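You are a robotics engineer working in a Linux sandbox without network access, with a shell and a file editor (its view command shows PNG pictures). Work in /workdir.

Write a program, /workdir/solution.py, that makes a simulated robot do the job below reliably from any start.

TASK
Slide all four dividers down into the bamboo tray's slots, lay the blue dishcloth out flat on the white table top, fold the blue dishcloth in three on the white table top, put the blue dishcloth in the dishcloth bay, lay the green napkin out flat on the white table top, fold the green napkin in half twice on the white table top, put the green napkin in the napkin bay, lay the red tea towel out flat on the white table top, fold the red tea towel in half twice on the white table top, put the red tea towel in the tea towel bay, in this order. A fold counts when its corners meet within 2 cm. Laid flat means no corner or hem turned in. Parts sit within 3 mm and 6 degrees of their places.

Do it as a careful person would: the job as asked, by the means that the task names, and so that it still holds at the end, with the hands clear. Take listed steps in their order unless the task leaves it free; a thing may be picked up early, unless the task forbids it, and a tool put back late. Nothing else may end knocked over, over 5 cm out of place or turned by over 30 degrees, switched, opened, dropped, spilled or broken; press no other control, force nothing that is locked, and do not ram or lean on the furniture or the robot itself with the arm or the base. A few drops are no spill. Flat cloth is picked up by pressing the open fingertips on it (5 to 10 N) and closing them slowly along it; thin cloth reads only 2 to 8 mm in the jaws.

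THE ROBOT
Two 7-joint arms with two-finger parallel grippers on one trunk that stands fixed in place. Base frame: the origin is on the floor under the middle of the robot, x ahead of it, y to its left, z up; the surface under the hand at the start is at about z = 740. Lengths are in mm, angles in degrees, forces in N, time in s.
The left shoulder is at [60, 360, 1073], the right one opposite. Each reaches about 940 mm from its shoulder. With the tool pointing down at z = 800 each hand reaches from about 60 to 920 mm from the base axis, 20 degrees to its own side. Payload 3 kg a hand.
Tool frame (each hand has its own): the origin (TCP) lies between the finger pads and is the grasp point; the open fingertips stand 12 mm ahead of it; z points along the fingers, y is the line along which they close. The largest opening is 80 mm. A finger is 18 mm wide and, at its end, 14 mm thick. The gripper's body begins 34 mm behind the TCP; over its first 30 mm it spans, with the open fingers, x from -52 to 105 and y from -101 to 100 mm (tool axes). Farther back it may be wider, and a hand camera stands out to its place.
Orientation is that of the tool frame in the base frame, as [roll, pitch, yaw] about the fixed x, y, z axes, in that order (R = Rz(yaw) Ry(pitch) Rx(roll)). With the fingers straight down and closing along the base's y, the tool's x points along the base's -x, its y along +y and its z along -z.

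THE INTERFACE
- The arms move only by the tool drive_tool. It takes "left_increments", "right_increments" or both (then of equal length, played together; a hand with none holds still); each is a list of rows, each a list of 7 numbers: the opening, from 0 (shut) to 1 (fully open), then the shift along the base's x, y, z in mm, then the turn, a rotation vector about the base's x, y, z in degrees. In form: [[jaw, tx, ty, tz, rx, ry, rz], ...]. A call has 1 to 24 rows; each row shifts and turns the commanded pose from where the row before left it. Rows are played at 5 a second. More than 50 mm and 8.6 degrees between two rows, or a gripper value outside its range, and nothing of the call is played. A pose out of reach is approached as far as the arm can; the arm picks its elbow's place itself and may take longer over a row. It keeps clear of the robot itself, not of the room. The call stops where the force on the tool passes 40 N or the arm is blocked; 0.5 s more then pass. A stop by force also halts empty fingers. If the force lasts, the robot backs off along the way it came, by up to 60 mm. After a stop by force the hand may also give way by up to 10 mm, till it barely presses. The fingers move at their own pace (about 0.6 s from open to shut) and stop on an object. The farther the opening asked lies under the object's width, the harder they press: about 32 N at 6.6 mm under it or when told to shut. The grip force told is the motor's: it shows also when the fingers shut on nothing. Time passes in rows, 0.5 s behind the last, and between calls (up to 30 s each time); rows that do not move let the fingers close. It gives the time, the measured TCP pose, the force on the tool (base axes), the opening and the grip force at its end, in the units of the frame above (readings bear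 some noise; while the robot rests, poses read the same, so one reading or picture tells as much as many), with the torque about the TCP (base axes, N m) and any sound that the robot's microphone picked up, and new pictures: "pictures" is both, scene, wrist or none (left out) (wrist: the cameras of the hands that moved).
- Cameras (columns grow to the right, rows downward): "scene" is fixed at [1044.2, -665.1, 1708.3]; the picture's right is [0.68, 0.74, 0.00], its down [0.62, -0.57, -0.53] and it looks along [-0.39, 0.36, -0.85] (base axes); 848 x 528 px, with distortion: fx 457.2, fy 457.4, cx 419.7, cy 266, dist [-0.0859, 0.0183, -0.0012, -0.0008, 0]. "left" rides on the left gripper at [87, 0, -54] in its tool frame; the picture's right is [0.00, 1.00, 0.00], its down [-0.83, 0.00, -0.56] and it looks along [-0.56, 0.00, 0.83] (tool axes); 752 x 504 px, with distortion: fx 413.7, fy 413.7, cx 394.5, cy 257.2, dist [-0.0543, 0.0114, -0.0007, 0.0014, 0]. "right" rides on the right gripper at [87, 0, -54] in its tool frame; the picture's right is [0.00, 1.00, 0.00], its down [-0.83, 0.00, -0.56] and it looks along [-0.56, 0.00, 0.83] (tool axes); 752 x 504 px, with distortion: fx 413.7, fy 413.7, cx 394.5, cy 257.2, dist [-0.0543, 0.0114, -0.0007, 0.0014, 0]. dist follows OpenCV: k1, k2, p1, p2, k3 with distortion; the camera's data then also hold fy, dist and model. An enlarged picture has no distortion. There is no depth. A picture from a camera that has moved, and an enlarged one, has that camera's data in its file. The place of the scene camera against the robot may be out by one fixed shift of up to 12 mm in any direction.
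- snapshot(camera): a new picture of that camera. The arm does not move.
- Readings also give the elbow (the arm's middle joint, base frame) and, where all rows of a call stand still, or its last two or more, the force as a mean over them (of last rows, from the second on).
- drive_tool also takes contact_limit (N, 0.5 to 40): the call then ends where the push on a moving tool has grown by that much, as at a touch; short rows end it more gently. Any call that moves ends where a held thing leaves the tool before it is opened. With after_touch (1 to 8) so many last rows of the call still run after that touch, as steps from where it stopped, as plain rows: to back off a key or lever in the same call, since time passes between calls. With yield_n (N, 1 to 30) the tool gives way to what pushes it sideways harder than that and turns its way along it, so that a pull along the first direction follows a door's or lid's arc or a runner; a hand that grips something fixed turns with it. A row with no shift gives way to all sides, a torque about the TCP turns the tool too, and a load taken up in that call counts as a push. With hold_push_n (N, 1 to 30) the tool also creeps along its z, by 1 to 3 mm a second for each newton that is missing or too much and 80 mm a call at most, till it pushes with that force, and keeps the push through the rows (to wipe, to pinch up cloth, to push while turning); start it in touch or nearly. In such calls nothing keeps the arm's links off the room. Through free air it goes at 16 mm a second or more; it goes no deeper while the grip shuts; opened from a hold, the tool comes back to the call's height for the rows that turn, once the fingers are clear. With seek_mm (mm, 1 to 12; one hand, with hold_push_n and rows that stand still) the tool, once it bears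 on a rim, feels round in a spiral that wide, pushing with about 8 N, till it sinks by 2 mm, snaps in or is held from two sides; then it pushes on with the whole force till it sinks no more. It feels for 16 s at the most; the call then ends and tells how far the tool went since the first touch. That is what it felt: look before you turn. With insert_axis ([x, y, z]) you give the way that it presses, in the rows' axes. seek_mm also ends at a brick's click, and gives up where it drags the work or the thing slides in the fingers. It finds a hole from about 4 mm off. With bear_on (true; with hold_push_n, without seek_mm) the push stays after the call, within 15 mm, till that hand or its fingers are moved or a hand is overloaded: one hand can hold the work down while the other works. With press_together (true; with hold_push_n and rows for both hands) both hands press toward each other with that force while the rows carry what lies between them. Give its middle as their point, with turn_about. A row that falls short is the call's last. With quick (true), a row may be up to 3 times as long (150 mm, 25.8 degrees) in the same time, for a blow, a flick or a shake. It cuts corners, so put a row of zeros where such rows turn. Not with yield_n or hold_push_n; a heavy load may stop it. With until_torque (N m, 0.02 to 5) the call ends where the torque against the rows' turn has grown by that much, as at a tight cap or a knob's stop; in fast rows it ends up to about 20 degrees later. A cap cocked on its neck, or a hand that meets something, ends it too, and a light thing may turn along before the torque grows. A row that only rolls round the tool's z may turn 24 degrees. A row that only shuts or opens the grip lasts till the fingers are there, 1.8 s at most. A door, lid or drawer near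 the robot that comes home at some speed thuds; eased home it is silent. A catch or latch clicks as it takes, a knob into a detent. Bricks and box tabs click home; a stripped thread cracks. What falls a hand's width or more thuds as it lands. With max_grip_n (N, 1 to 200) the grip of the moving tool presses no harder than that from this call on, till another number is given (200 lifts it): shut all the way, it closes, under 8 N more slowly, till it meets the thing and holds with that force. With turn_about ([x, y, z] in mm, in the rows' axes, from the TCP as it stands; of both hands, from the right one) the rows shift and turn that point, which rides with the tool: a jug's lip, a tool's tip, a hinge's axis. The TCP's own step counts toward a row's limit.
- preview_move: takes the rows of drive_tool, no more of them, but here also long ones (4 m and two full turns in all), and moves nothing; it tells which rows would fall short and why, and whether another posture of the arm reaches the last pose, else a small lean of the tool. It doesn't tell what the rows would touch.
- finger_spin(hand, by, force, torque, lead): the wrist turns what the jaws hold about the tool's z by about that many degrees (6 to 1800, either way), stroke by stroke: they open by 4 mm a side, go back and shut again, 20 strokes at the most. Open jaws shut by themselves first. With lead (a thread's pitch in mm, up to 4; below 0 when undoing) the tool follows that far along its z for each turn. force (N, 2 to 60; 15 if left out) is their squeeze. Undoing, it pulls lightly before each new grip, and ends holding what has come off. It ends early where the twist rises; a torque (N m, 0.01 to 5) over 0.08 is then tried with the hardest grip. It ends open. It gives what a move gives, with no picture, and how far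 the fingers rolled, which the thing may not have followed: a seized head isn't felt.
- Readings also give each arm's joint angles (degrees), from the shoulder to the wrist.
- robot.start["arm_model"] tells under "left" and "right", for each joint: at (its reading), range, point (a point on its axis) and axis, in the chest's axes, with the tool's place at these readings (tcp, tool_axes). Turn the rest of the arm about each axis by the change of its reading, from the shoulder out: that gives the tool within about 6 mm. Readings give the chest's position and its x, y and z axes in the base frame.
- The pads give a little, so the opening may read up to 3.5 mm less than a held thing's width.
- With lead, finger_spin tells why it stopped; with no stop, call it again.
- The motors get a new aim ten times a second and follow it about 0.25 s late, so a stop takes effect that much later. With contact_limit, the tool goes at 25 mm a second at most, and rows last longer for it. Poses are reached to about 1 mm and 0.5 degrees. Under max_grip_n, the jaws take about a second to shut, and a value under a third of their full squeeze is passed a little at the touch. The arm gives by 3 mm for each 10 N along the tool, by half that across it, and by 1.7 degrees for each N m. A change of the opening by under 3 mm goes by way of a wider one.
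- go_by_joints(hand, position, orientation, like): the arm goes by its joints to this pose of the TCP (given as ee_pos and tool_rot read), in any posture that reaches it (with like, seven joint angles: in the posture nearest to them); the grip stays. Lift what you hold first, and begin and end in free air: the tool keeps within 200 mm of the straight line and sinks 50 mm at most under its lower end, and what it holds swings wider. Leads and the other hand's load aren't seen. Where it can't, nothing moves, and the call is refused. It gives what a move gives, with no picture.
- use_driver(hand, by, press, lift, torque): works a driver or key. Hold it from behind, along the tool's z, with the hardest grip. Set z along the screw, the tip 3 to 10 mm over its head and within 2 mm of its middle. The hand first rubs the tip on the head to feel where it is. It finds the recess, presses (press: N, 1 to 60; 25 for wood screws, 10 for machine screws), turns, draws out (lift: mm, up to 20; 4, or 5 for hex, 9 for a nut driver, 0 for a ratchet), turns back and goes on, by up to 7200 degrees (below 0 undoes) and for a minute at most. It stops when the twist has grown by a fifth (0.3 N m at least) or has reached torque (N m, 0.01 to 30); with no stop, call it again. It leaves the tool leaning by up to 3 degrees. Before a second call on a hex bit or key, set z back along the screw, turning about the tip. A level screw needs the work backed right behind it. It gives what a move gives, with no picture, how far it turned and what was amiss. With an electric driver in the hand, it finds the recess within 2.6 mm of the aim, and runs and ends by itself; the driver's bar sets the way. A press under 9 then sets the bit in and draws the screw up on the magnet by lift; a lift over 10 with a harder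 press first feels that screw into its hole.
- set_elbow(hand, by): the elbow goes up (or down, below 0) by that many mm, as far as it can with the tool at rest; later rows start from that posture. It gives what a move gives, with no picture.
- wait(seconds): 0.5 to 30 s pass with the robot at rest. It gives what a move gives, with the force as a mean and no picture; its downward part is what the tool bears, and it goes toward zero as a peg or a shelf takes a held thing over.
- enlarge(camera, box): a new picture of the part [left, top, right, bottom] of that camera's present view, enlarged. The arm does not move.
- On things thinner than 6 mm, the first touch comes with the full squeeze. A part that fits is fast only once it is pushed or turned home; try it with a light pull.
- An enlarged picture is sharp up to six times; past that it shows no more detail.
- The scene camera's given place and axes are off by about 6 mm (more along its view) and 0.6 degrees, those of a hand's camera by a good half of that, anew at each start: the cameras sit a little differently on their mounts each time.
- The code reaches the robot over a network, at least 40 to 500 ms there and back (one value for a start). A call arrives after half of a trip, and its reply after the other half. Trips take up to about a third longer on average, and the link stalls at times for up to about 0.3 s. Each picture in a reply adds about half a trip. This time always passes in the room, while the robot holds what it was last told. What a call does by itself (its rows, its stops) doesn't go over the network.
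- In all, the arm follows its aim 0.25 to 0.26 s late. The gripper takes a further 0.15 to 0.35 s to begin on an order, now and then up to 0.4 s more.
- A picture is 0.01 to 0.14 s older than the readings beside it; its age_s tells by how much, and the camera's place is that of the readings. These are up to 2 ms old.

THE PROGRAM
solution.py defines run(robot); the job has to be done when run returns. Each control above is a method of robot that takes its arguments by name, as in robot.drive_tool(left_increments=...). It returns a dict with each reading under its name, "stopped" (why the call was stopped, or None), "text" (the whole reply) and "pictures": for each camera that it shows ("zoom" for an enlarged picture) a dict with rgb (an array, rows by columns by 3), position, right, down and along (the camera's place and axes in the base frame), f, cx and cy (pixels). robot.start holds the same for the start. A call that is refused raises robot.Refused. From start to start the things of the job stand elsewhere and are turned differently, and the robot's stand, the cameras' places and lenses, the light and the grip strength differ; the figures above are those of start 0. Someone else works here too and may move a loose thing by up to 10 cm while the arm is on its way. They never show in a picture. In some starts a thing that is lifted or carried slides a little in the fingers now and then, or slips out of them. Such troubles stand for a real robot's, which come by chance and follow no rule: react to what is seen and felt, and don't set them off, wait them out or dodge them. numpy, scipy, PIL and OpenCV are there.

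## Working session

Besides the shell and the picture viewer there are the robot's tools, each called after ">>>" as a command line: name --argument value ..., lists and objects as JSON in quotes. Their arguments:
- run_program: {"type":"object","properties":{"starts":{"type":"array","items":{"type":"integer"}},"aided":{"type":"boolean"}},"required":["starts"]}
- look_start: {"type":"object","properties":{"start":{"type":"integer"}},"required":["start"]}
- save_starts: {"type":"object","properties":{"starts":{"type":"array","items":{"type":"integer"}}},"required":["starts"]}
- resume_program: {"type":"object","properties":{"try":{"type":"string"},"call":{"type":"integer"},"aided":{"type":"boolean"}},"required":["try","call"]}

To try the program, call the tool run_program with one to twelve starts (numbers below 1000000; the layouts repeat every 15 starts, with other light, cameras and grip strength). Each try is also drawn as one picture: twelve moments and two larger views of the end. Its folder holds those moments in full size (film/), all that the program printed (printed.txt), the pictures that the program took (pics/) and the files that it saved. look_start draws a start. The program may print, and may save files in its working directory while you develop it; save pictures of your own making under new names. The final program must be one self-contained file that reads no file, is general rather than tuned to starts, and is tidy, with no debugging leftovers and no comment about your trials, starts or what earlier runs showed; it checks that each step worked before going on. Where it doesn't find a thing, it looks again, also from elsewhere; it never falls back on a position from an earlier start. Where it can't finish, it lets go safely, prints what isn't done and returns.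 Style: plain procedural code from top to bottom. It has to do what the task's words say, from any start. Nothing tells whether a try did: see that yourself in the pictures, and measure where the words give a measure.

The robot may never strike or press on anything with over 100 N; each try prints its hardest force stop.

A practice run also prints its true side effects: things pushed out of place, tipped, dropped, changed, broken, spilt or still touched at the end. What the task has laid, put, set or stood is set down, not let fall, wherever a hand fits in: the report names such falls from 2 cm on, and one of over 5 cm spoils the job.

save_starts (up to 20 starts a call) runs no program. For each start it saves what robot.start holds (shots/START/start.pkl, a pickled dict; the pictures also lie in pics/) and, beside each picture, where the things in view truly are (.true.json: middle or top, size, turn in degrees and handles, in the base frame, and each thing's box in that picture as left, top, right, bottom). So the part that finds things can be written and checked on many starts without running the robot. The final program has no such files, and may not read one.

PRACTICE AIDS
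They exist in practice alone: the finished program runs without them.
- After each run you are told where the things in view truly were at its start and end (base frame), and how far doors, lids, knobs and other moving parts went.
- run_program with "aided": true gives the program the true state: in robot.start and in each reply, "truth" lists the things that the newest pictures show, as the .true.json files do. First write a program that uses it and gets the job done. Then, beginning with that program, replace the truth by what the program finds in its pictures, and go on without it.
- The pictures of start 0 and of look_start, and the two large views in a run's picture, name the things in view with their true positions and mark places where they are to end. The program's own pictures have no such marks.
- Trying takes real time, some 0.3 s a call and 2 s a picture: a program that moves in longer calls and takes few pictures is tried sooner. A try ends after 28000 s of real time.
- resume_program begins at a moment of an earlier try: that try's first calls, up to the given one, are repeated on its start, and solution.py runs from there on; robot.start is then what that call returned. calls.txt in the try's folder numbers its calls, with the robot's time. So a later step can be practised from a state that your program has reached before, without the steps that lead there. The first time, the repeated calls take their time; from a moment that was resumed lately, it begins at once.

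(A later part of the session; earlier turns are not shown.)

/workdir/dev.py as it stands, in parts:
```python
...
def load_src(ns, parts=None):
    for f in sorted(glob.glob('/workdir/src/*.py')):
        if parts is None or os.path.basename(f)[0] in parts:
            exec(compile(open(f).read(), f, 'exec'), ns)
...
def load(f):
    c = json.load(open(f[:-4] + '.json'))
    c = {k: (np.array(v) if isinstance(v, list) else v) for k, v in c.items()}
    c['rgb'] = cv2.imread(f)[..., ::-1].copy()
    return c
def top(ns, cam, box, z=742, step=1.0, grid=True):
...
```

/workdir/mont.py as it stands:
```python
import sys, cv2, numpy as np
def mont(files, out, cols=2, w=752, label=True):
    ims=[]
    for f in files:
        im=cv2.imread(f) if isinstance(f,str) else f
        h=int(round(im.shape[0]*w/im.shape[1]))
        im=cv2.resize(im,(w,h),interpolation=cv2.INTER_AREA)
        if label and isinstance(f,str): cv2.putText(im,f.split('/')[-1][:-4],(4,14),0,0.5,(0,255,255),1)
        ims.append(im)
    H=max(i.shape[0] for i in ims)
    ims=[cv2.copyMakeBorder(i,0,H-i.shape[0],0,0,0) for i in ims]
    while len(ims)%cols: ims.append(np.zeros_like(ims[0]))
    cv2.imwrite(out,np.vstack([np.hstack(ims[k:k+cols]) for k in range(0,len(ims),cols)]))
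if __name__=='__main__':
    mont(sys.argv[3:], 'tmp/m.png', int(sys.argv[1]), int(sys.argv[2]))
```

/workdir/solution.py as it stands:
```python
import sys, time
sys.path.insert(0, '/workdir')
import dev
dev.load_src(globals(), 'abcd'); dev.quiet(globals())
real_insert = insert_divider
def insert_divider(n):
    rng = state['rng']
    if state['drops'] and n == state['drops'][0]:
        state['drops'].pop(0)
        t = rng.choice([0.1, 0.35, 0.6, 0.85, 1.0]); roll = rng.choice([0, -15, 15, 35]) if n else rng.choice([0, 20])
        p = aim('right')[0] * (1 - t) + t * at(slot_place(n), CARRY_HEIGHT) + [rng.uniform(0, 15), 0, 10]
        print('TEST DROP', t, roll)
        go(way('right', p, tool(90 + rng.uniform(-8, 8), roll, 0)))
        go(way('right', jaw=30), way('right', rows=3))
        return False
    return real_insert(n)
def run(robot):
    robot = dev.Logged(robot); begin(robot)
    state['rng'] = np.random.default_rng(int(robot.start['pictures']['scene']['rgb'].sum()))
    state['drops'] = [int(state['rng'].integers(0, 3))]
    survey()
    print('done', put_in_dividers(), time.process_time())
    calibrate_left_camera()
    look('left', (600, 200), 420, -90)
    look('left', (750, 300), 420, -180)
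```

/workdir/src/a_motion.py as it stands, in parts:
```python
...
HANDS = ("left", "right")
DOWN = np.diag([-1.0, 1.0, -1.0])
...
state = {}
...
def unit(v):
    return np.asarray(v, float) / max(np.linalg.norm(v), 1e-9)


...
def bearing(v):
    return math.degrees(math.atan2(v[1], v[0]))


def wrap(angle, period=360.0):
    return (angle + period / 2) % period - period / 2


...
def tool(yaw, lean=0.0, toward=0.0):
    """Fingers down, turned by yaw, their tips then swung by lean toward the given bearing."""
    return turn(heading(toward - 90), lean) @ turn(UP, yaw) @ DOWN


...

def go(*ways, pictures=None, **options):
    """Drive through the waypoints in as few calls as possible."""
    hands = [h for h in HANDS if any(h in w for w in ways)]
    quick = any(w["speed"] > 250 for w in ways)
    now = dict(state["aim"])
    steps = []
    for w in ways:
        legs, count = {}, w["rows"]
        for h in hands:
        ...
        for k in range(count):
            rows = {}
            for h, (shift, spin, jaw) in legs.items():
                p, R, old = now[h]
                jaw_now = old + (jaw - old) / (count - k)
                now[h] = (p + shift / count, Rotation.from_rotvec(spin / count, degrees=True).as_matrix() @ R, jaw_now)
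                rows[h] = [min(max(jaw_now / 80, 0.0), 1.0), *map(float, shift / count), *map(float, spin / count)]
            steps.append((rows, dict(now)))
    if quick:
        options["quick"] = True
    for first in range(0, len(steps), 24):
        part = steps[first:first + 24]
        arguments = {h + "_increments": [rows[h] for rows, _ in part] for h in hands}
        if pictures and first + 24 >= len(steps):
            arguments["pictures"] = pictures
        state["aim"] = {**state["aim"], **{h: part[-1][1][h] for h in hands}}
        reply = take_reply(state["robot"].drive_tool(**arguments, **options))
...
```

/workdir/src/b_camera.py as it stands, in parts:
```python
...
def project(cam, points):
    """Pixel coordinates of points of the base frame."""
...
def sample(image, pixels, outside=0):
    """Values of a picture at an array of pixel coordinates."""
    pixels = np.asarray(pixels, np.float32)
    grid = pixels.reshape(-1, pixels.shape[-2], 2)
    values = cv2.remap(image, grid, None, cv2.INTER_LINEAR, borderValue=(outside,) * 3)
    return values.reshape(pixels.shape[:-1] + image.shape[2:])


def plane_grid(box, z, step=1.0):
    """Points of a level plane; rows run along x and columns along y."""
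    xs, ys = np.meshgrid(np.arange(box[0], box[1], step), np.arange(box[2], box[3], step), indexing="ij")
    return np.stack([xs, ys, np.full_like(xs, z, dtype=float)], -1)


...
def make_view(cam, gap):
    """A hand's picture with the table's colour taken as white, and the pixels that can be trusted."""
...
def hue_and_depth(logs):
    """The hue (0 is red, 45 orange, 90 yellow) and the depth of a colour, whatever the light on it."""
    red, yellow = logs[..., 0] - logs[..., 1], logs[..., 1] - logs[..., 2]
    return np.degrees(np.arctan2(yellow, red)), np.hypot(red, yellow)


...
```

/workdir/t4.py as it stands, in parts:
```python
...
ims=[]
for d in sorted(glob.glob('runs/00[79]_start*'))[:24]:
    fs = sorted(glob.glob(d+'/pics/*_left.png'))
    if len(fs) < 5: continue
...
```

View /workdir/tmp/m.png

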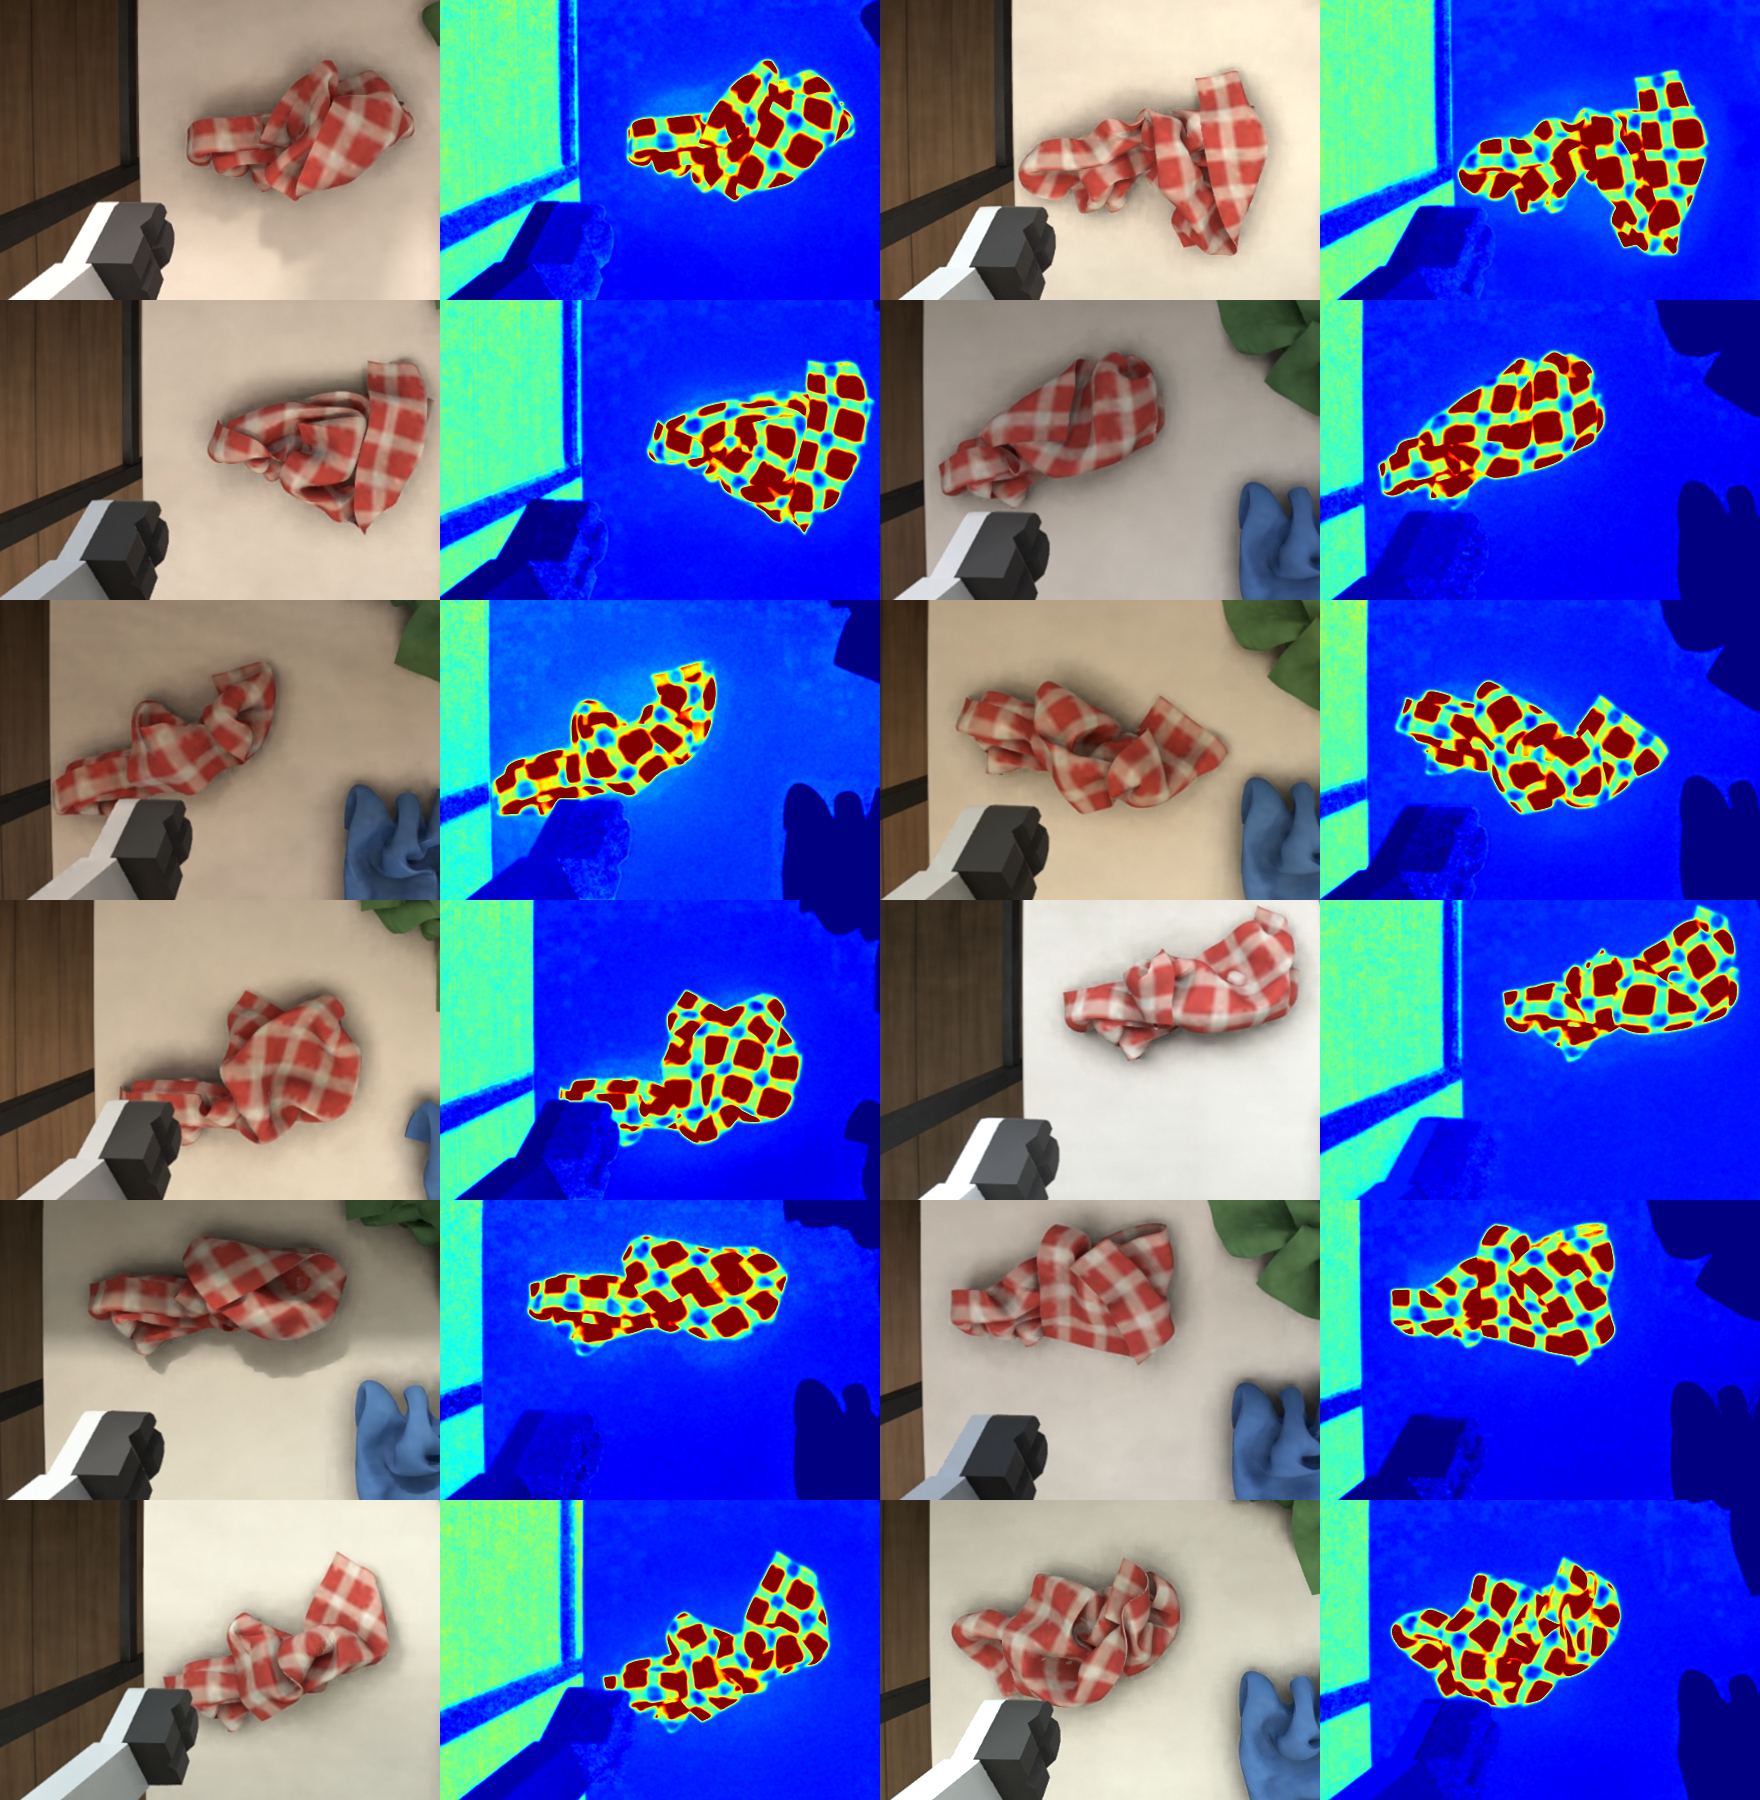

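```bash
cd /workdir && cat runs/004_start0/solution.py | tail -40; ls runs/004_start0/pics/*.png runs/004_start5/pics/*.png; python3 mont.py 4 470 $(ls runs/004_start0/pics/*.png | tail -n +4 | head -20)
```

```text
from lib0 import *
def zoom(robot, h, cam, P, half):
    u, v = project(cam, P)
    H, W = cam['rgb'].shape[:2]
    u = np.clip(u, half*1.5, W-half*1.5); v = np.clip(v, half, H-half)
    return robot.enlarge(camera=h, box=[int(u-half*1.5), int(v-half), int(u+half*1.5), int(v+half)])
def run(robot):
    init(robot)
    ty = thing(robot.start, 'dishcloth bay')[0]['top'][1]
    divs = sorted(thing(robot.start, 'tray divider'), key=lambda t: t['centre'][0])
    r = move(right=look_pose([638.5, ty+40, 1150], 90), pictures='wrist')
    r = move(right=look_pose([638.5, ty+145, 950], 90), pictures='wrist')
    cam = r['pictures']['right']
    zoom(robot, 'right', cam, [638.5, ty+150, 780], 42)
    r = move(right=look_pose([638.5, ty-145, 950], 90), pictures='wrist')
    cam = r['pictures']['right']
    zoom(robot, 'right', cam, [638.5, ty-150, 780], 42)
    r = move(right=([638.5, ty+40, 850], ori(90)), pictures='wrist')
    cam = r['pictures']['right']
    zoom(robot, 'right', cam, [638.5, ty+150, 770], 70)
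    for d, sx in zip(divs[:2], (511.5, 638.5)):
        x, y, z = d['centre']; yaw = d['yaw'] % 180
        move(right=([x, y, 830], ori(yaw), 0.35))
        move(right=([x, y, 768], ori(yaw)), pictures='wrist')
        jaws(right=0)
        move(right=([x, y, 835], ori(yaw)), pictures='wrist')
        move(right=([sx, ty, 835], ori(90)))
        move(right=([sx, ty, 820], ori(90)))
        move(right=([sx, ty, 818], ori(90)), pictures='both')
        r = move(right=([sx, ty, 770], ori(90)), contact_limit=6, step=5, pictures='both')
        print(r['text'].split('chest axes')[1])
        if pos('right')[2] > 778:
            r = jaws(right=0, hold_push_n=8, seek_mm=4, rows=3, pictures='both')
            print(r['text'].split('chest axes')[1])
        print(thing(r, 'tray divider'))
        if sx > 600:
            r = move(right=(pos('right') + [-150, 0, 1], ori(90)), step=10, pictures='both', contact_limit=25)
            print(r['text'], thing(r, 'bamboo drawer tray'))
        jaws(right=0.35)
        move(right=(pos('right') + [0, 0, 70], None))
runs/004_start0/pics/000_left.png
runs/004_start0/pics/000_right.png
runs/004_start0/pics/000_scene.png
runs/004_start0/pics/001_right.png
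runs/004_start0/pics/002_right.png
runs/004_start0/pics/004_zoom.png
runs/004_start0/pics/005_right.png
runs/004_start0/pics/006_zoom.png
runs/004_start0/pics/007_right.png
runs/004_start0/pics/009_zoom.png
runs/004_start0/pics/011_right.png
runs/004_start0/pics/014_right.png
runs/004_start0/pics/018_right.png
runs/004_start0/pics/018_scene.png
runs/004_start0/pics/019_right.png
runs/004_start0/pics/019_scene.png
runs/004_start0/pics/020_right.png
runs/004_start0/pics/020_scene.png
runs/004_start0/pics/025_right.png
runs/004_start0/pics/027_right.png
runs/004_start0/pics/031_right.png
runs/004_start0/pics/031_scene.png
runs/004_start0/pics/032_right.png
runs/004_start0/pics/032_scene.png
runs/004_start0/pics/033_right.png
runs/004_start0/pics/033_scene.png
runs/004_start5/pics/000_left.png
runs/004_start5/pics/000_right.png
runs/004_start5/pics/000_scene.png
runs/004_start5/pics/001_right.png
runs/004_start5/pics/002_right.png
runs/004_start5/pics/004_zoom.png
runs/004_start5/pics/005_right.png
runs/004_start5/pics/006_zoom.png
runs/004_start5/pics/007_right.png
runs/004_start5/pics/009_zoom.png
runs/004_start5/pics/011_right.png
runs/004_start5/pics/014_right.png
runs/004_start5/pics/018_right.png
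runs/004_start5/pics/018_scene.png
runs/004_start5/pics/019_right.png
runs/004_start5/pics/019_scene.png
runs/004_start5/pics/020_right.png
runs/004_start5/pics/020_scene.png
runs/004_start5/pics/025_right.png
runs/004_start5/pics/027_right.png
runs/004_start5/pics/031_right.png
runs/004_start5/pics/031_scene.png
runs/004_start5/pics/032_right.png
runs/004_start5/pics/032_scene.png
runs/004_start5/pics/033_right.png
runs/004_start5/pics/033_scene.png
runs/004_start5/pics/034_right.png
runs/004_start5/pics/034_scene.png
```

```bash
cd /workdir && tail -32 runs/005_start0/solution.py; python3 mont.py 4 470 $(ls runs/005_start0/pics/*.png | tail -n 20)
```

```text
        if i == 0: go(way(h, *camera_pose([760, c[1] + 350, 1170], 90), speed=400), pictures='both')
        divs = sorted([d for d in dev.things(robot.truth, 'tray divider') if d['centre'][1] > c[1] + 200], key=lambda d: d['centre'][0])
        d = divs[0]; p = at(d['centre'], 768); a = d['yaw'] % 180
        go(way(h, *camera_pose(at(p, 1090), a), speed=400), pictures='wrist')
        lean = next(l for l in range(0, 40, 2) if reach_margin(h, p, tool(a, l, a - 90)) > 0)
        R = tool(a, lean, a - 90)
        go(way(h, p - 70 * R[:, 2], R, 26 + lean), pictures='both')
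        d = min(dev.things(robot.truth, 'tray divider'), key=lambda d: np.linalg.norm(d['centre'] - p))
        if np.linalg.norm(at(d['centre'], 768) - p) > 2:
            print('moved', p, d); p = at(d['centre'], 768); a = d['yaw'] % 180; R = tool(a, lean, a - 90)
            go(way(h, p - 70 * R[:, 2], R))
        go(way(h, p, speed=120), way(h, jaw=0))
        print('grip', lean, opening(h))
        if lean:
            go(way(h, p + 15 * UP), way(h, [680, p[1] + 20, 783], tool(90)), way(h, [680, p[1] + 20, 772], speed=50))
            go(way(h, [680, p[1] + 20, 760], speed=20), contact_limit=4)
            go(way(h, jaw=24)); p = at(aim(h)[0], 768)
            go(way(h, p), way(h, jaw=0)); a = 90
        s = c + SLOTS[i] * heading(yaw)
        go(way(h, p + 65 * UP, speed=150), way(h, at(s, 833), tool(yaw + 90)), pictures='wrist')
        err = rng.uniform(-1.5, 1.5, 2); print('err', err)
        insert(s + at(err, 0), yaw + rng.uniform(-.2, .2), 28)
        print([(d['centre'], d['yaw'], d['tilt']) for d in dev.things(robot.truth, 'tray divider')])
        if i == 2:
            go(way(h, aim(h)[0] + [-175, 0, 1.5], speed=100))
        go(way(h, jaw=30), way(h, rows=1), way(h, aim(h)[0] + 70 * UP))
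    go(way(h, *camera_pose([600, c[1] + 20, 1160], 90), jaw=80, speed=400), pictures='both')
    c, yaw = truth_tray(robot); s = c + SLOTS[2] * heading(yaw)
    go(way(h, at(s, 840), tool(yaw + 90), 30), way(h, at(s, 775), speed=120), way(h, jaw=0))
    go(way(h, aim(h)[0] + [175, 0, 0], speed=100))
    go(way(h, jaw=30), way(h, rows=1), way(h, aim(h)[0] + 70 * UP))
    go(way(h, *camera_pose([720, c[1] + 20, 1160], 90), jaw=80, speed=400), pictures='both')
```

```bash
cd /workdir && grep -l pinch runs/00[2-6]*/solution.py; for f in $(grep -l pinch runs/00[2-6]*/solution.py | head -2); do d=$(dirname $f); echo $d; tail -32 $f; ls $d/pics/*.png | wc -l; done
```

```text
runs/006_start1/solution.py
runs/006_start1
import sys
sys.path.insert(0, '/workdir')
import dev
dev.load_src(globals(), 'ab'); exec(open('/workdir/exp.py').read())
def run(robot):
    robot = dev.Logged(robot); begin(robot)
    go(park('left'))
    pinch({'right': ([617, -21], tool(35))}, pictures='wrist')
    go(way('right', [617, -60, 900]), way('right', [640, -60, 1100], tool(90)), pictures='both')
    go(way('left', *camera_pose([640, 380, 1000], -90, 80), speed=400), pictures='wrist')
    go(park('left'))
    go(way('right', [640, 60, 1060]), way('right', [640, -200, 790]), way('right', [640, -280, 765], speed=100), pictures='both')
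    go(way('right', jaw=40), way('right', rows=2), way('right', [640, -300, 850]))
    go(way('right', *camera_pose([640, -150, 1150], 90), 80, speed=400), pictures='both')
11
```

```bash
cd /workdir && python3 mont.py 3 620 $(ls runs/006_start1/pics/*.png | tail -n 8); cat runs/006_start1/calls.log | cut -c1-220
```

```text
1 real 3 sim 141.8 drive_tool rows 7 {'quick': True} | l [450.0, 450.7, 999.3] [179.8, 0.2, 90.1] f [0.2, -0.4, 0.3] w 80.0 || stops so far: 1, the hardest at 40 N
2 real 6 sim 144.6 drive_tool rows 7 {'quick': True} | r [619.0, -18.6, 799.4] [-179.9, 0.1, -145.1] f [-0.9, 0.3, 0.5] w 29.7 || stops so far: 1, the hardest at 40 N
3 real 9 sim 146.2 drive_tool rows 1 {} | r [616.4, -19.6, 763.0] [-179.9, 0.1, -145.0] f [-0.4, 0.3, 0.0] w 29.7 || stops so far: 1, the hardest at 40 N
4 real 15 sim 147.8 drive_tool rows 5 {'pictures': 'wrist', 'hold_push_n': 7} | r [616.5, -19.4, 756.2] [179.8, 0.2, -145.0] f [0.1, -0.03, 3.49] w 30.2 || stops so far: 1, the hardest at 40 N
5 real 38 sim 155.5 drive_tool rows 8 {'pictures': 'wrist', 'hold_push_n': 7} | r [616.3, -18.9, 755.5] [-180.0, 0.3, -145.2] f [-0.73, 0.34, 7.02] w 3.6 || stops so far: 1, the hardest at 40 N
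6 real 49 sim 158.4 drive_tool rows 11 {'pictures': 'both'} | r [639.0, -60.9, 1095.8] [-179.8, -0.1, -90.0] f [0.2, 1.1, 0.0] w 3.1 || stops so far: 1, the hardest at 40 N
7 real 58 sim 161.0 drive_tool rows 4 {'pictures': 'wrist', 'quick': True} | l [636.7, 283.2, 1022.3] [-179.8, 45.7, 90.0] f [1.2, -0.1, 0.3] w 80.0 || stops so far: 1, the hardest at 40 N
8 real 62 sim 162.5 drive_tool rows 4 {'quick': True} | l [453.9, 448.9, 1002.2] [179.9, 0.2, 89.8] f [-0.1, 0.4, -0.6] w 80.0 || stops so far: 1, the hardest at 40 N
9 real 74 sim 166.4 drive_tool rows 16 {'pictures': 'both'} | r [639.3, -279.1, 765.7] [-179.7, -0.1, -89.7] f [0.1, 0.8, 0.5] w 3.3 || stops so far: 1, the hardest at 40 N
10 real 78 sim 168.6 drive_tool rows 5 {} | r [640.7, -298.2, 848.1] [-179.7, -0.1, -89.8] f [0.4, -0.5, -0.2] w 40.1 || stops so far: 1, the hardest at 40 N
11 real 82 sim 170.2 drive_tool rows 4 {'pictures': 'both', 'quick': True} | r [638.1, -109.4, 1057.1] [180.0, -34.0, -90.2] f [0.5, -0.6, 0.6] w 79.5 || stops so far: 1, the hardest at 40 N
```

View /workdir/tmp/m.png

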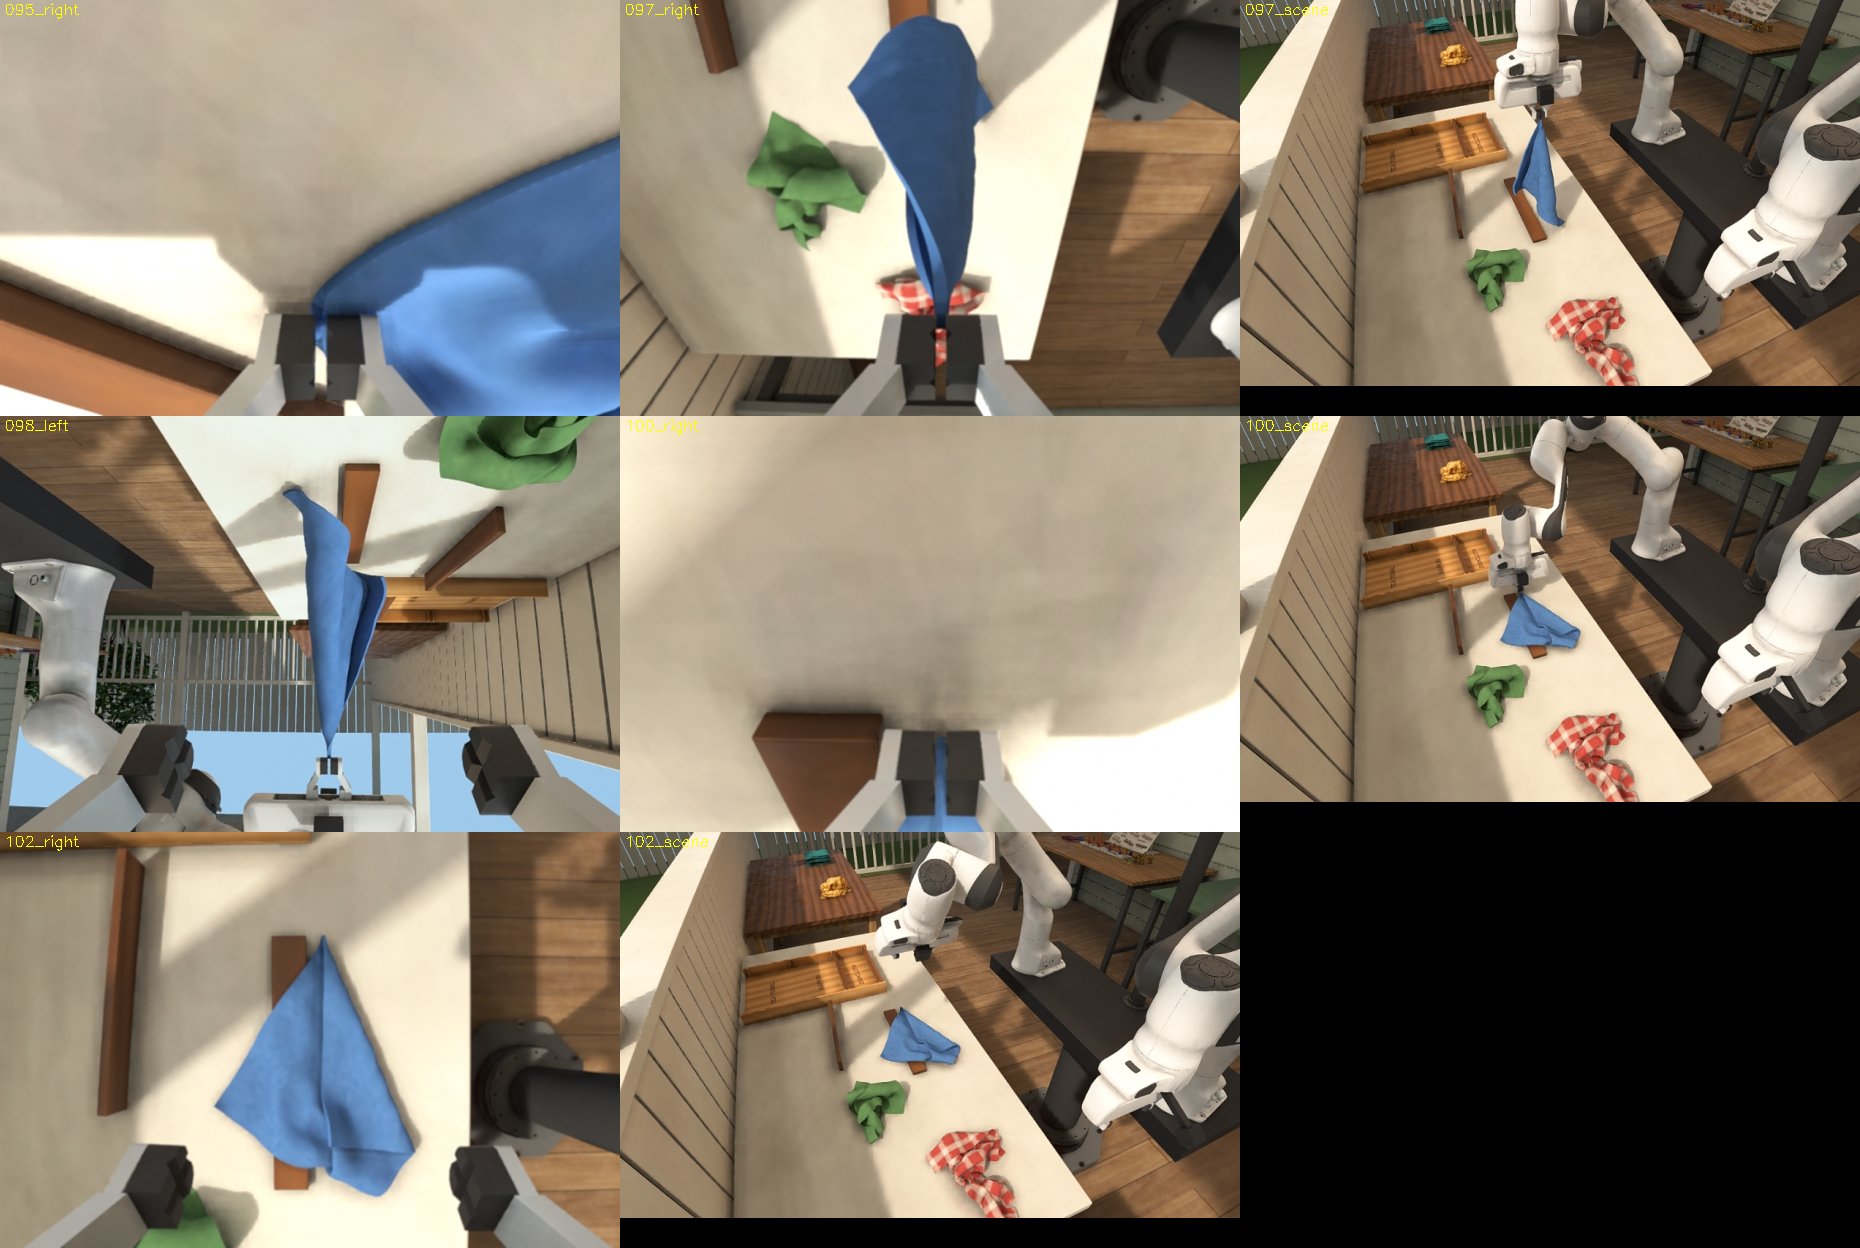

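```bash
cd /workdir && python3 - <<'EOF'
import re
s = open('src/a_motion.py').read()
old = s[s.index('def go(*ways'):s.index('    if quick:')]
new = '''def yaw_and_swing(hand, R):
    """An orientation as a turn about the vertical, within the wrist's range, followed by a swing of the fingers."""
    quaternion = Rotation.from_matrix(R @ DOWN).as_quat()
    middle = 40.0 if hand == "right" else -40.0
    yaw = middle + wrap(2 * bearing(quaternion[[3, 2]]) - middle)
    return np.r_[yaw, Rotation.from_matrix(R @ tool(yaw).T).as_rotvec(degrees=True)]


def go(*ways, pictures=None, **options):
    """Drive through the waypoints in as few calls as possible."""
    hands = [h for h in HANDS if any(h in w for w in ways)]
    quick = any(w["speed"] > 250 for w in ways)
    now = dict(state["aim"])
    steps = []
    for w in ways:
        legs, count = {}, w["rows"]
        for h in hands:
            goal = [now[h][i] if v is None else v for i, v in enumerate(w.get(h, (None,) * 3))]
            legs[h] = [np.r_[p, yaw_and_swing(h, R), jaw] for p, R, jaw in (now[h], goal)]
            change = legs[h][1] - legs[h][0]
            count = max(count, math.ceil(np.linalg.norm(change[:3]) * 5 / w["speed"] - 1e-6),
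                        math.ceil(1.1 * np.linalg.norm(change[3:7]) / (8.0 * max(1.0, w["speed"] / 250))))
        for k in range(count):
            rows = {}
            for h, (first, last) in legs.items():
                v = first + (last - first) * (k + 1) / count
                R = Rotation.from_rotvec(v[4:7], degrees=True).as_matrix() @ tool(v[3])
                spin = Rotation.from_matrix(R @ now[h][1].T).as_rotvec(degrees=True)
                rows[h] = [float(np.clip(v[7] / 80, 0, 1)), *map(float, v[:3] - now[h][0]), *map(float, spin)]
                now[h] = (v[:3], R, v[7])
            steps.append((rows, dict(now)))
'''
s = s.replace(old, new)
open('src/a_motion.py', 'w').write(s)
EOF
cat > t5.py <<'EOF'
import sys, glob, dev, mont, cv2, numpy as np
ns = {}; dev.load_src(ns, 'abcd'); globals().update(ns)
import matplotlib; matplotlib.use('Agg'); import matplotlib.pyplot as plt
fig, ax = plt.subplots(4, 6, figsize=(18, 12))
for a, d in zip(ax.ravel(), sorted(glob.glob('runs/00[79]_start*'))[:24]):
    fs = sorted(glob.glob(d+'/pics/*_left.png'))
    v = make_view(dev.load(fs[-1]), 80)
    L = v['logs'][::3, ::3]; ok = v['valid'][::3, ::3] > 0
    r = L[...,0]-L[...,1]; y = L[...,1]-L[...,2]
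    a.scatter(r[ok], y[ok], c=v['rgb'][::3, ::3][ok]/255., s=1); a.set_xlim(-1.2,1.6); a.set_ylim(-1,1.2); a.grid(); a.set_title(d[-2:])
plt.tight_layout(); plt.savefig('tmp/m.png', dpi=90)
EOF
python3 t5.py
```

```text
Traceback (most recent call last):
  File "/workdir/t5.py", line 3, in <module>
    import matplotlib; matplotlib.use('Agg'); import matplotlib.pyplot as plt
    ^^^^^^^^^^^^^^^^^
ModuleNotFoundError: No module named 'matplotlib'
```

```bash
cd /workdir && cat > t5.py <<'EOF'
import sys, glob, dev, mont, cv2, numpy as np
ns = {}; dev.load_src(ns, 'abcd'); globals().update(ns)
ims=[]
for d in sorted(glob.glob('runs/00[79]_start*'))[:24]:
    fs = sorted(glob.glob(d+'/pics/*_left.png'))
    v = make_view(dev.load(fs[-1]), 80)
    L = v['logs'][::2, ::2]; ok = v['valid'][::2, ::2] > 0
    r = L[...,0]-L[...,1]; y = L[...,1]-L[...,2]
    im = np.full((260,300,3),255,np.uint8)
    for k in range(-1000,1600,500):
        cv2.line(im,(120+k//10,0),(120+k//10,260),(200,200,200)); cv2.line(im,(0,130-k//10),(300,130-k//10),(200,200,200))
    im[np.clip(130-y[ok]*100,0,259).astype(int), np.clip(120+r[ok]*100,0,299).astype(int)] = v['rgb'][::2, ::2][ok][:, ::-1]
    cv2.putText(im,d[-2:],(4,14),0,0.5,(0,0,0),1); ims.append(im)
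mont.mont(ims,'tmp/m.png',6,300)
EOF
python3 t5.py
```

```text
(no output)
```

View /workdir/tmp/m.png

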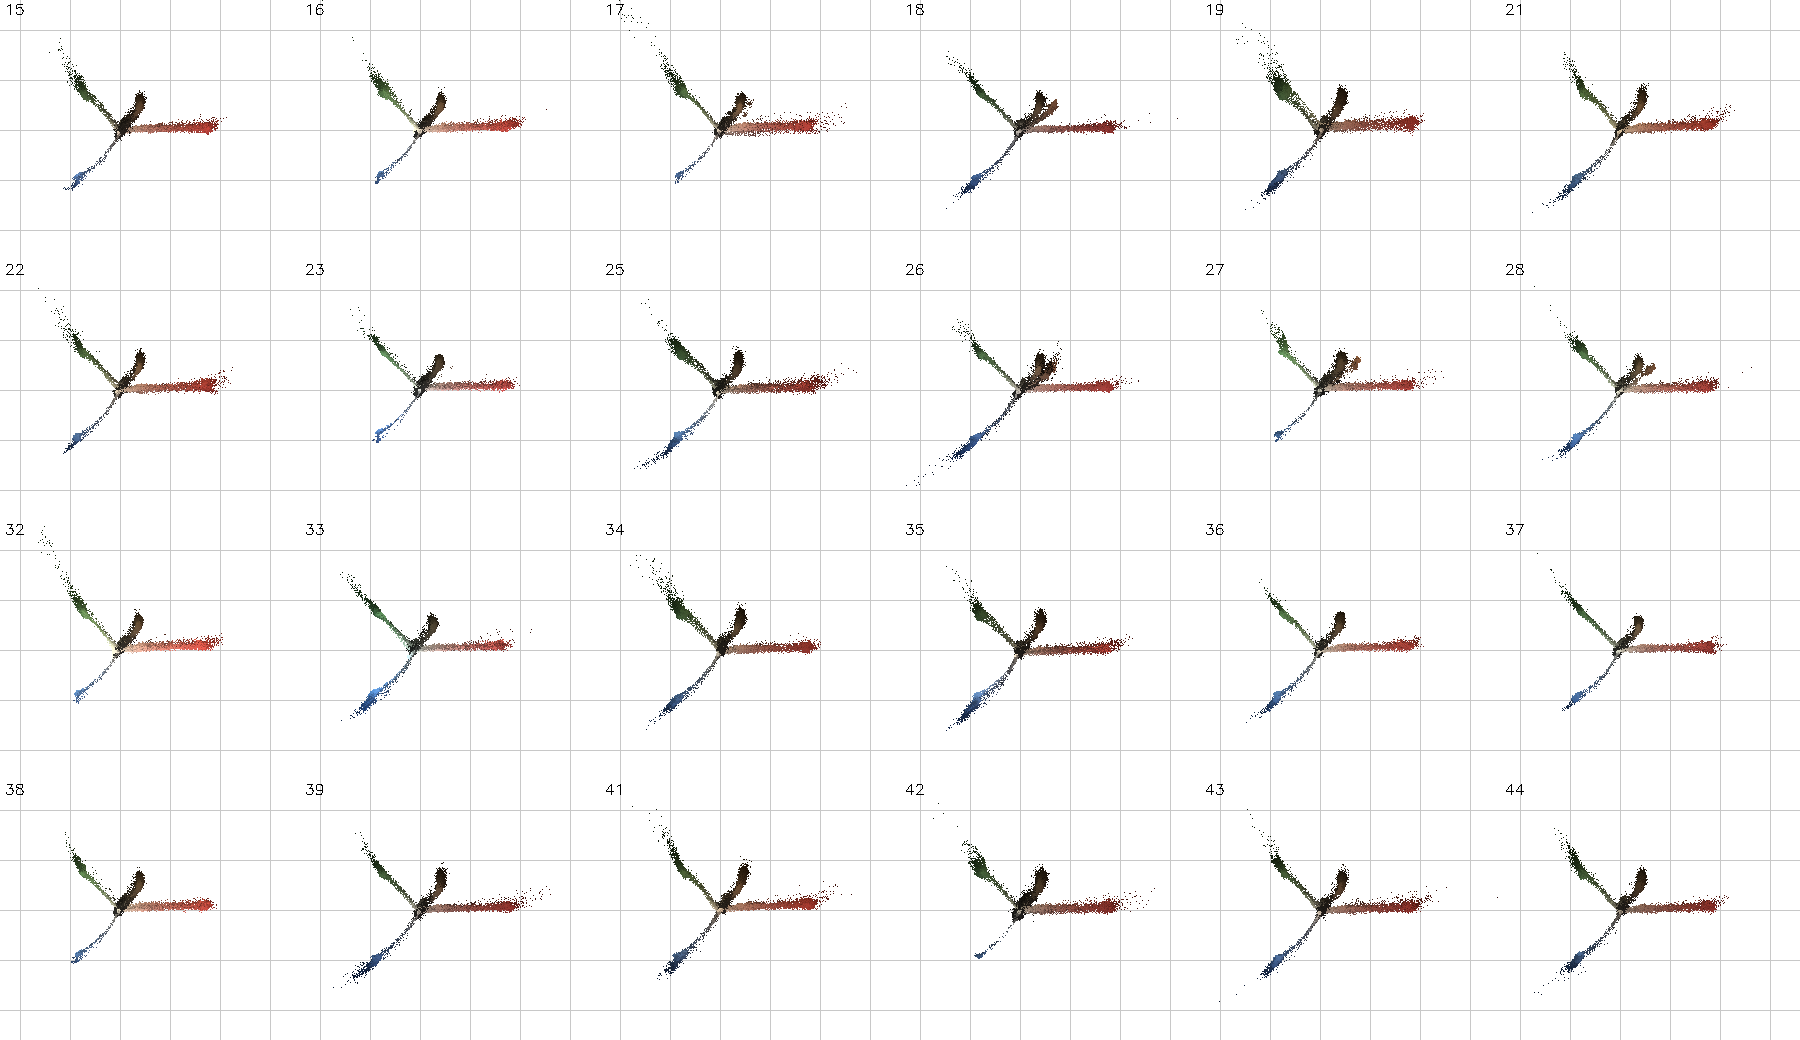

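```bash
cd /workdir && cat > src/e_outline.py <<'EOF'


# ---------------------------------------------------------------- seeing the cloths

# For each cloth: the range of its hue, the least depth of its colour, and its short and long side.
CLOTHS = {"blue dishcloth": {"hue": (-160, -100), "depth": 0.24, "sides": (250, 250)},
          "green napkin": {"hue": (105, 165), "depth": 0.2, "sides": (300, 300)},
          "red tea towel": {"hue": (-20, 20), "depth": 0.15, "sides": (300, 450)}}


def colour_test(name):
    def test(logs):
        hue, depth = hue_and_depth(logs)
        return (hue > CLOTHS[name]["hue"][0]) & (hue < CLOTHS[name]["hue"][1]) & (depth > CLOTHS[name]["depth"])
    return test


def outline_of(view, name, z=TABLE + 2):
    """The cloth's outline, anticlockwise in steps of 1 mm, and for each point whether the picture is cut off there."""
    x, y = view["position"][:2]
    box = (state["edge"] - 90, 1160, max(y - 620, state["tray"][1] - 200), min(y + 620, state["tray"][1] + 1120))
    pixels = project(view, plane_grid(box, z))
    shown = sample(view["valid"], pixels) > 0.99
    mask = cv2.morphologyEx(np.uint8(colour_test(name)(sample(view["logs"], pixels)) & shown), cv2.MORPH_OPEN, np.ones((2, 2)))
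    if name == "red tea towel":
        mask = cv2.morphologyEx(mask, cv2.MORPH_CLOSE, cv2.getStructuringElement(cv2.MORPH_ELLIPSE, (15, 15)))
    contours = cv2.findContours(mask, cv2.RETR_EXTERNAL, cv2.CHAIN_APPROX_NONE)[0]
    if not contours or max(map(cv2.contourArea, contours)) < 600:
        return None, None
    cells = max(contours, key=cv2.contourArea)[:, 0, ::-1]
    cut = cv2.erode(np.uint8(shown), np.ones((7, 7)), borderValue=0)[tuple(cells.T)] == 0
    points = ndimage.gaussian_filter1d(cells + [box[0] - 0.5, box[2] - 0.5], 1.0, axis=0, mode="wrap")
    run = np.r_[0, np.cumsum(np.linalg.norm(np.diff(points, axis=0), axis=1))]
    steps = np.arange(0, run[-1] + 0.5)
    outline = np.column_stack([np.interp(steps, run, points[:, 0]), np.interp(steps, run, points[:, 1]), 0 * steps + z])
    return outline, np.interp(steps, run, cut) > 0


def area_of(outline):
    return cv2.contourArea(np.float32(outline[:, :2]))


def middle_of(outline):
    moments = cv2.moments(np.float32(outline[:, :2]))
    return np.array([moments["m10"] / moments["m00"], moments["m01"] / moments["m00"], TABLE])


def corners_of(outline, cut):
    """The outline's corners, those most like a true corner of the cloth first.

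    Each has its tip, the bearing that leads from there into the cloth, its angle and its rating from 0 to 1."""
    def shifted(k):
        return np.roll(outline, -k, 0)

    ahead, behind = shifted(9) - outline, outline - shifted(-9)
    bend = np.degrees(np.arctan2(np.cross(behind, ahead)[:, 2], (ahead * behind).sum(1)))
    peaks = (bend == ndimage.maximum_filter1d(bend, 17, mode="wrap")) & (bend > 35)
    corners = []
    for i in np.flatnonzero(peaks & ~ndimage.maximum_filter1d(cut, 21, mode="wrap")):
        lines, straight = [], []
        for side in (1, -1):
            leg = outline.take(i + side * np.arange(3, 60), 0, mode="wrap")
            start, direction = leg[:12].mean(0), unit(leg[9:13].mean(0) - leg[:4].mean(0))
            astray = np.abs(np.cross(leg - start, direction)[:, 2]) > 1 + 0.12 * np.arange(len(leg))
            lines.append((start, direction))
            straight.append(3 + np.r_[astray, True].argmax())
        (a, u), (b, v) = lines
        angle = (bearing(v) - bearing(u)) % 360
        if 10 < angle < 150:
            tip = a + u * np.cross(b - a, v)[2] / np.cross(u, v)[2]
            blunt = np.linalg.norm(outline - tip, axis=1).min() * math.sin(math.radians(angle / 2)) / 0.7
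            rating = (math.exp(-((angle - 88) / (45 if angle < 88 else 25)) ** 2) * math.exp(-(max(blunt - 1.2, 0) / 1.8) ** 2)
                      * min(1, min(straight) / 28) * min(1, 0.4 + sum(straight) / 150))
            corners.append({"tip": outline[i], "inward": bearing(u) + angle / 2, "angle": angle, "rating": rating})
    return sorted(corners, key=lambda c: -c["rating"])
EOF
cat >> dev.py <<'EOF'
def draw(ns, view, outline, corners=(), marks=(), text='', half=None):
    c = (outline.min(0) + outline.max(0)) / 2; h = half or max(np.ptp(outline, axis=0).max() / 2 + 25, 130)
    box = (c[0] - h, c[0] + h, c[1] - h, c[1] + h); k = 2 * h / 460
    im = top(ns, view, box, 742, k)
    px = lambda p: (int((p[1] - box[2]) / k), int((p[0] - box[0]) / k))
    for p in outline[::3]: cv2.circle(im, px(p), 0, (0, 255, 255))
    for q in corners:
        if q['rating'] > 0.04:
            cv2.line(im, px(q['tip']), px(q['tip'] - 10 * ns['heading'](q['inward'])), (0, 0, 0), 1)
            cv2.putText(im, '%d/%d' % (q['rating'] * 100, q['angle']), px(q['tip'] - 14 * ns['heading'](q['inward']) - [0, 10, 0]), 0, 0.45, (160, 0, 160), 1)
    for p in marks: cv2.circle(im, px(p), 8, (0, 200, 255), 2)
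    cv2.putText(im, text, (30, 30), 0, 0.55, (0, 0, 0), 2)
    return im[:460, :460]
EOF
cat > t5.py <<'EOF'
import sys, glob, dev, mont, cv2, numpy as np, time
ns = {}; dev.load_src(ns, 'abcde'); globals().update(ns)
state.update(edge=460, tray=np.array([752,-505,740,0,0,0.]))
ims=[]
for d in sorted(glob.glob('runs/009_start*'))[:8]:
    fs = sorted(glob.glob(d+'/pics/*_left.png'))
    for name, f in (('green napkin', fs[-1]), ('red tea towel', fs[-1])):
        v = make_view(dev.load(f), 80); t=time.time()
        o, cut = outline_of(v, name); cs = corners_of(o, cut)
        ims.append(dev.draw(ns, v, o, cs, text=d[-2:]+' %.2f'%(time.time()-t)))
mont.mont(ims,'tmp/m.png',4,460)
EOF
python3 t5.py
```

```text
(no output)
```

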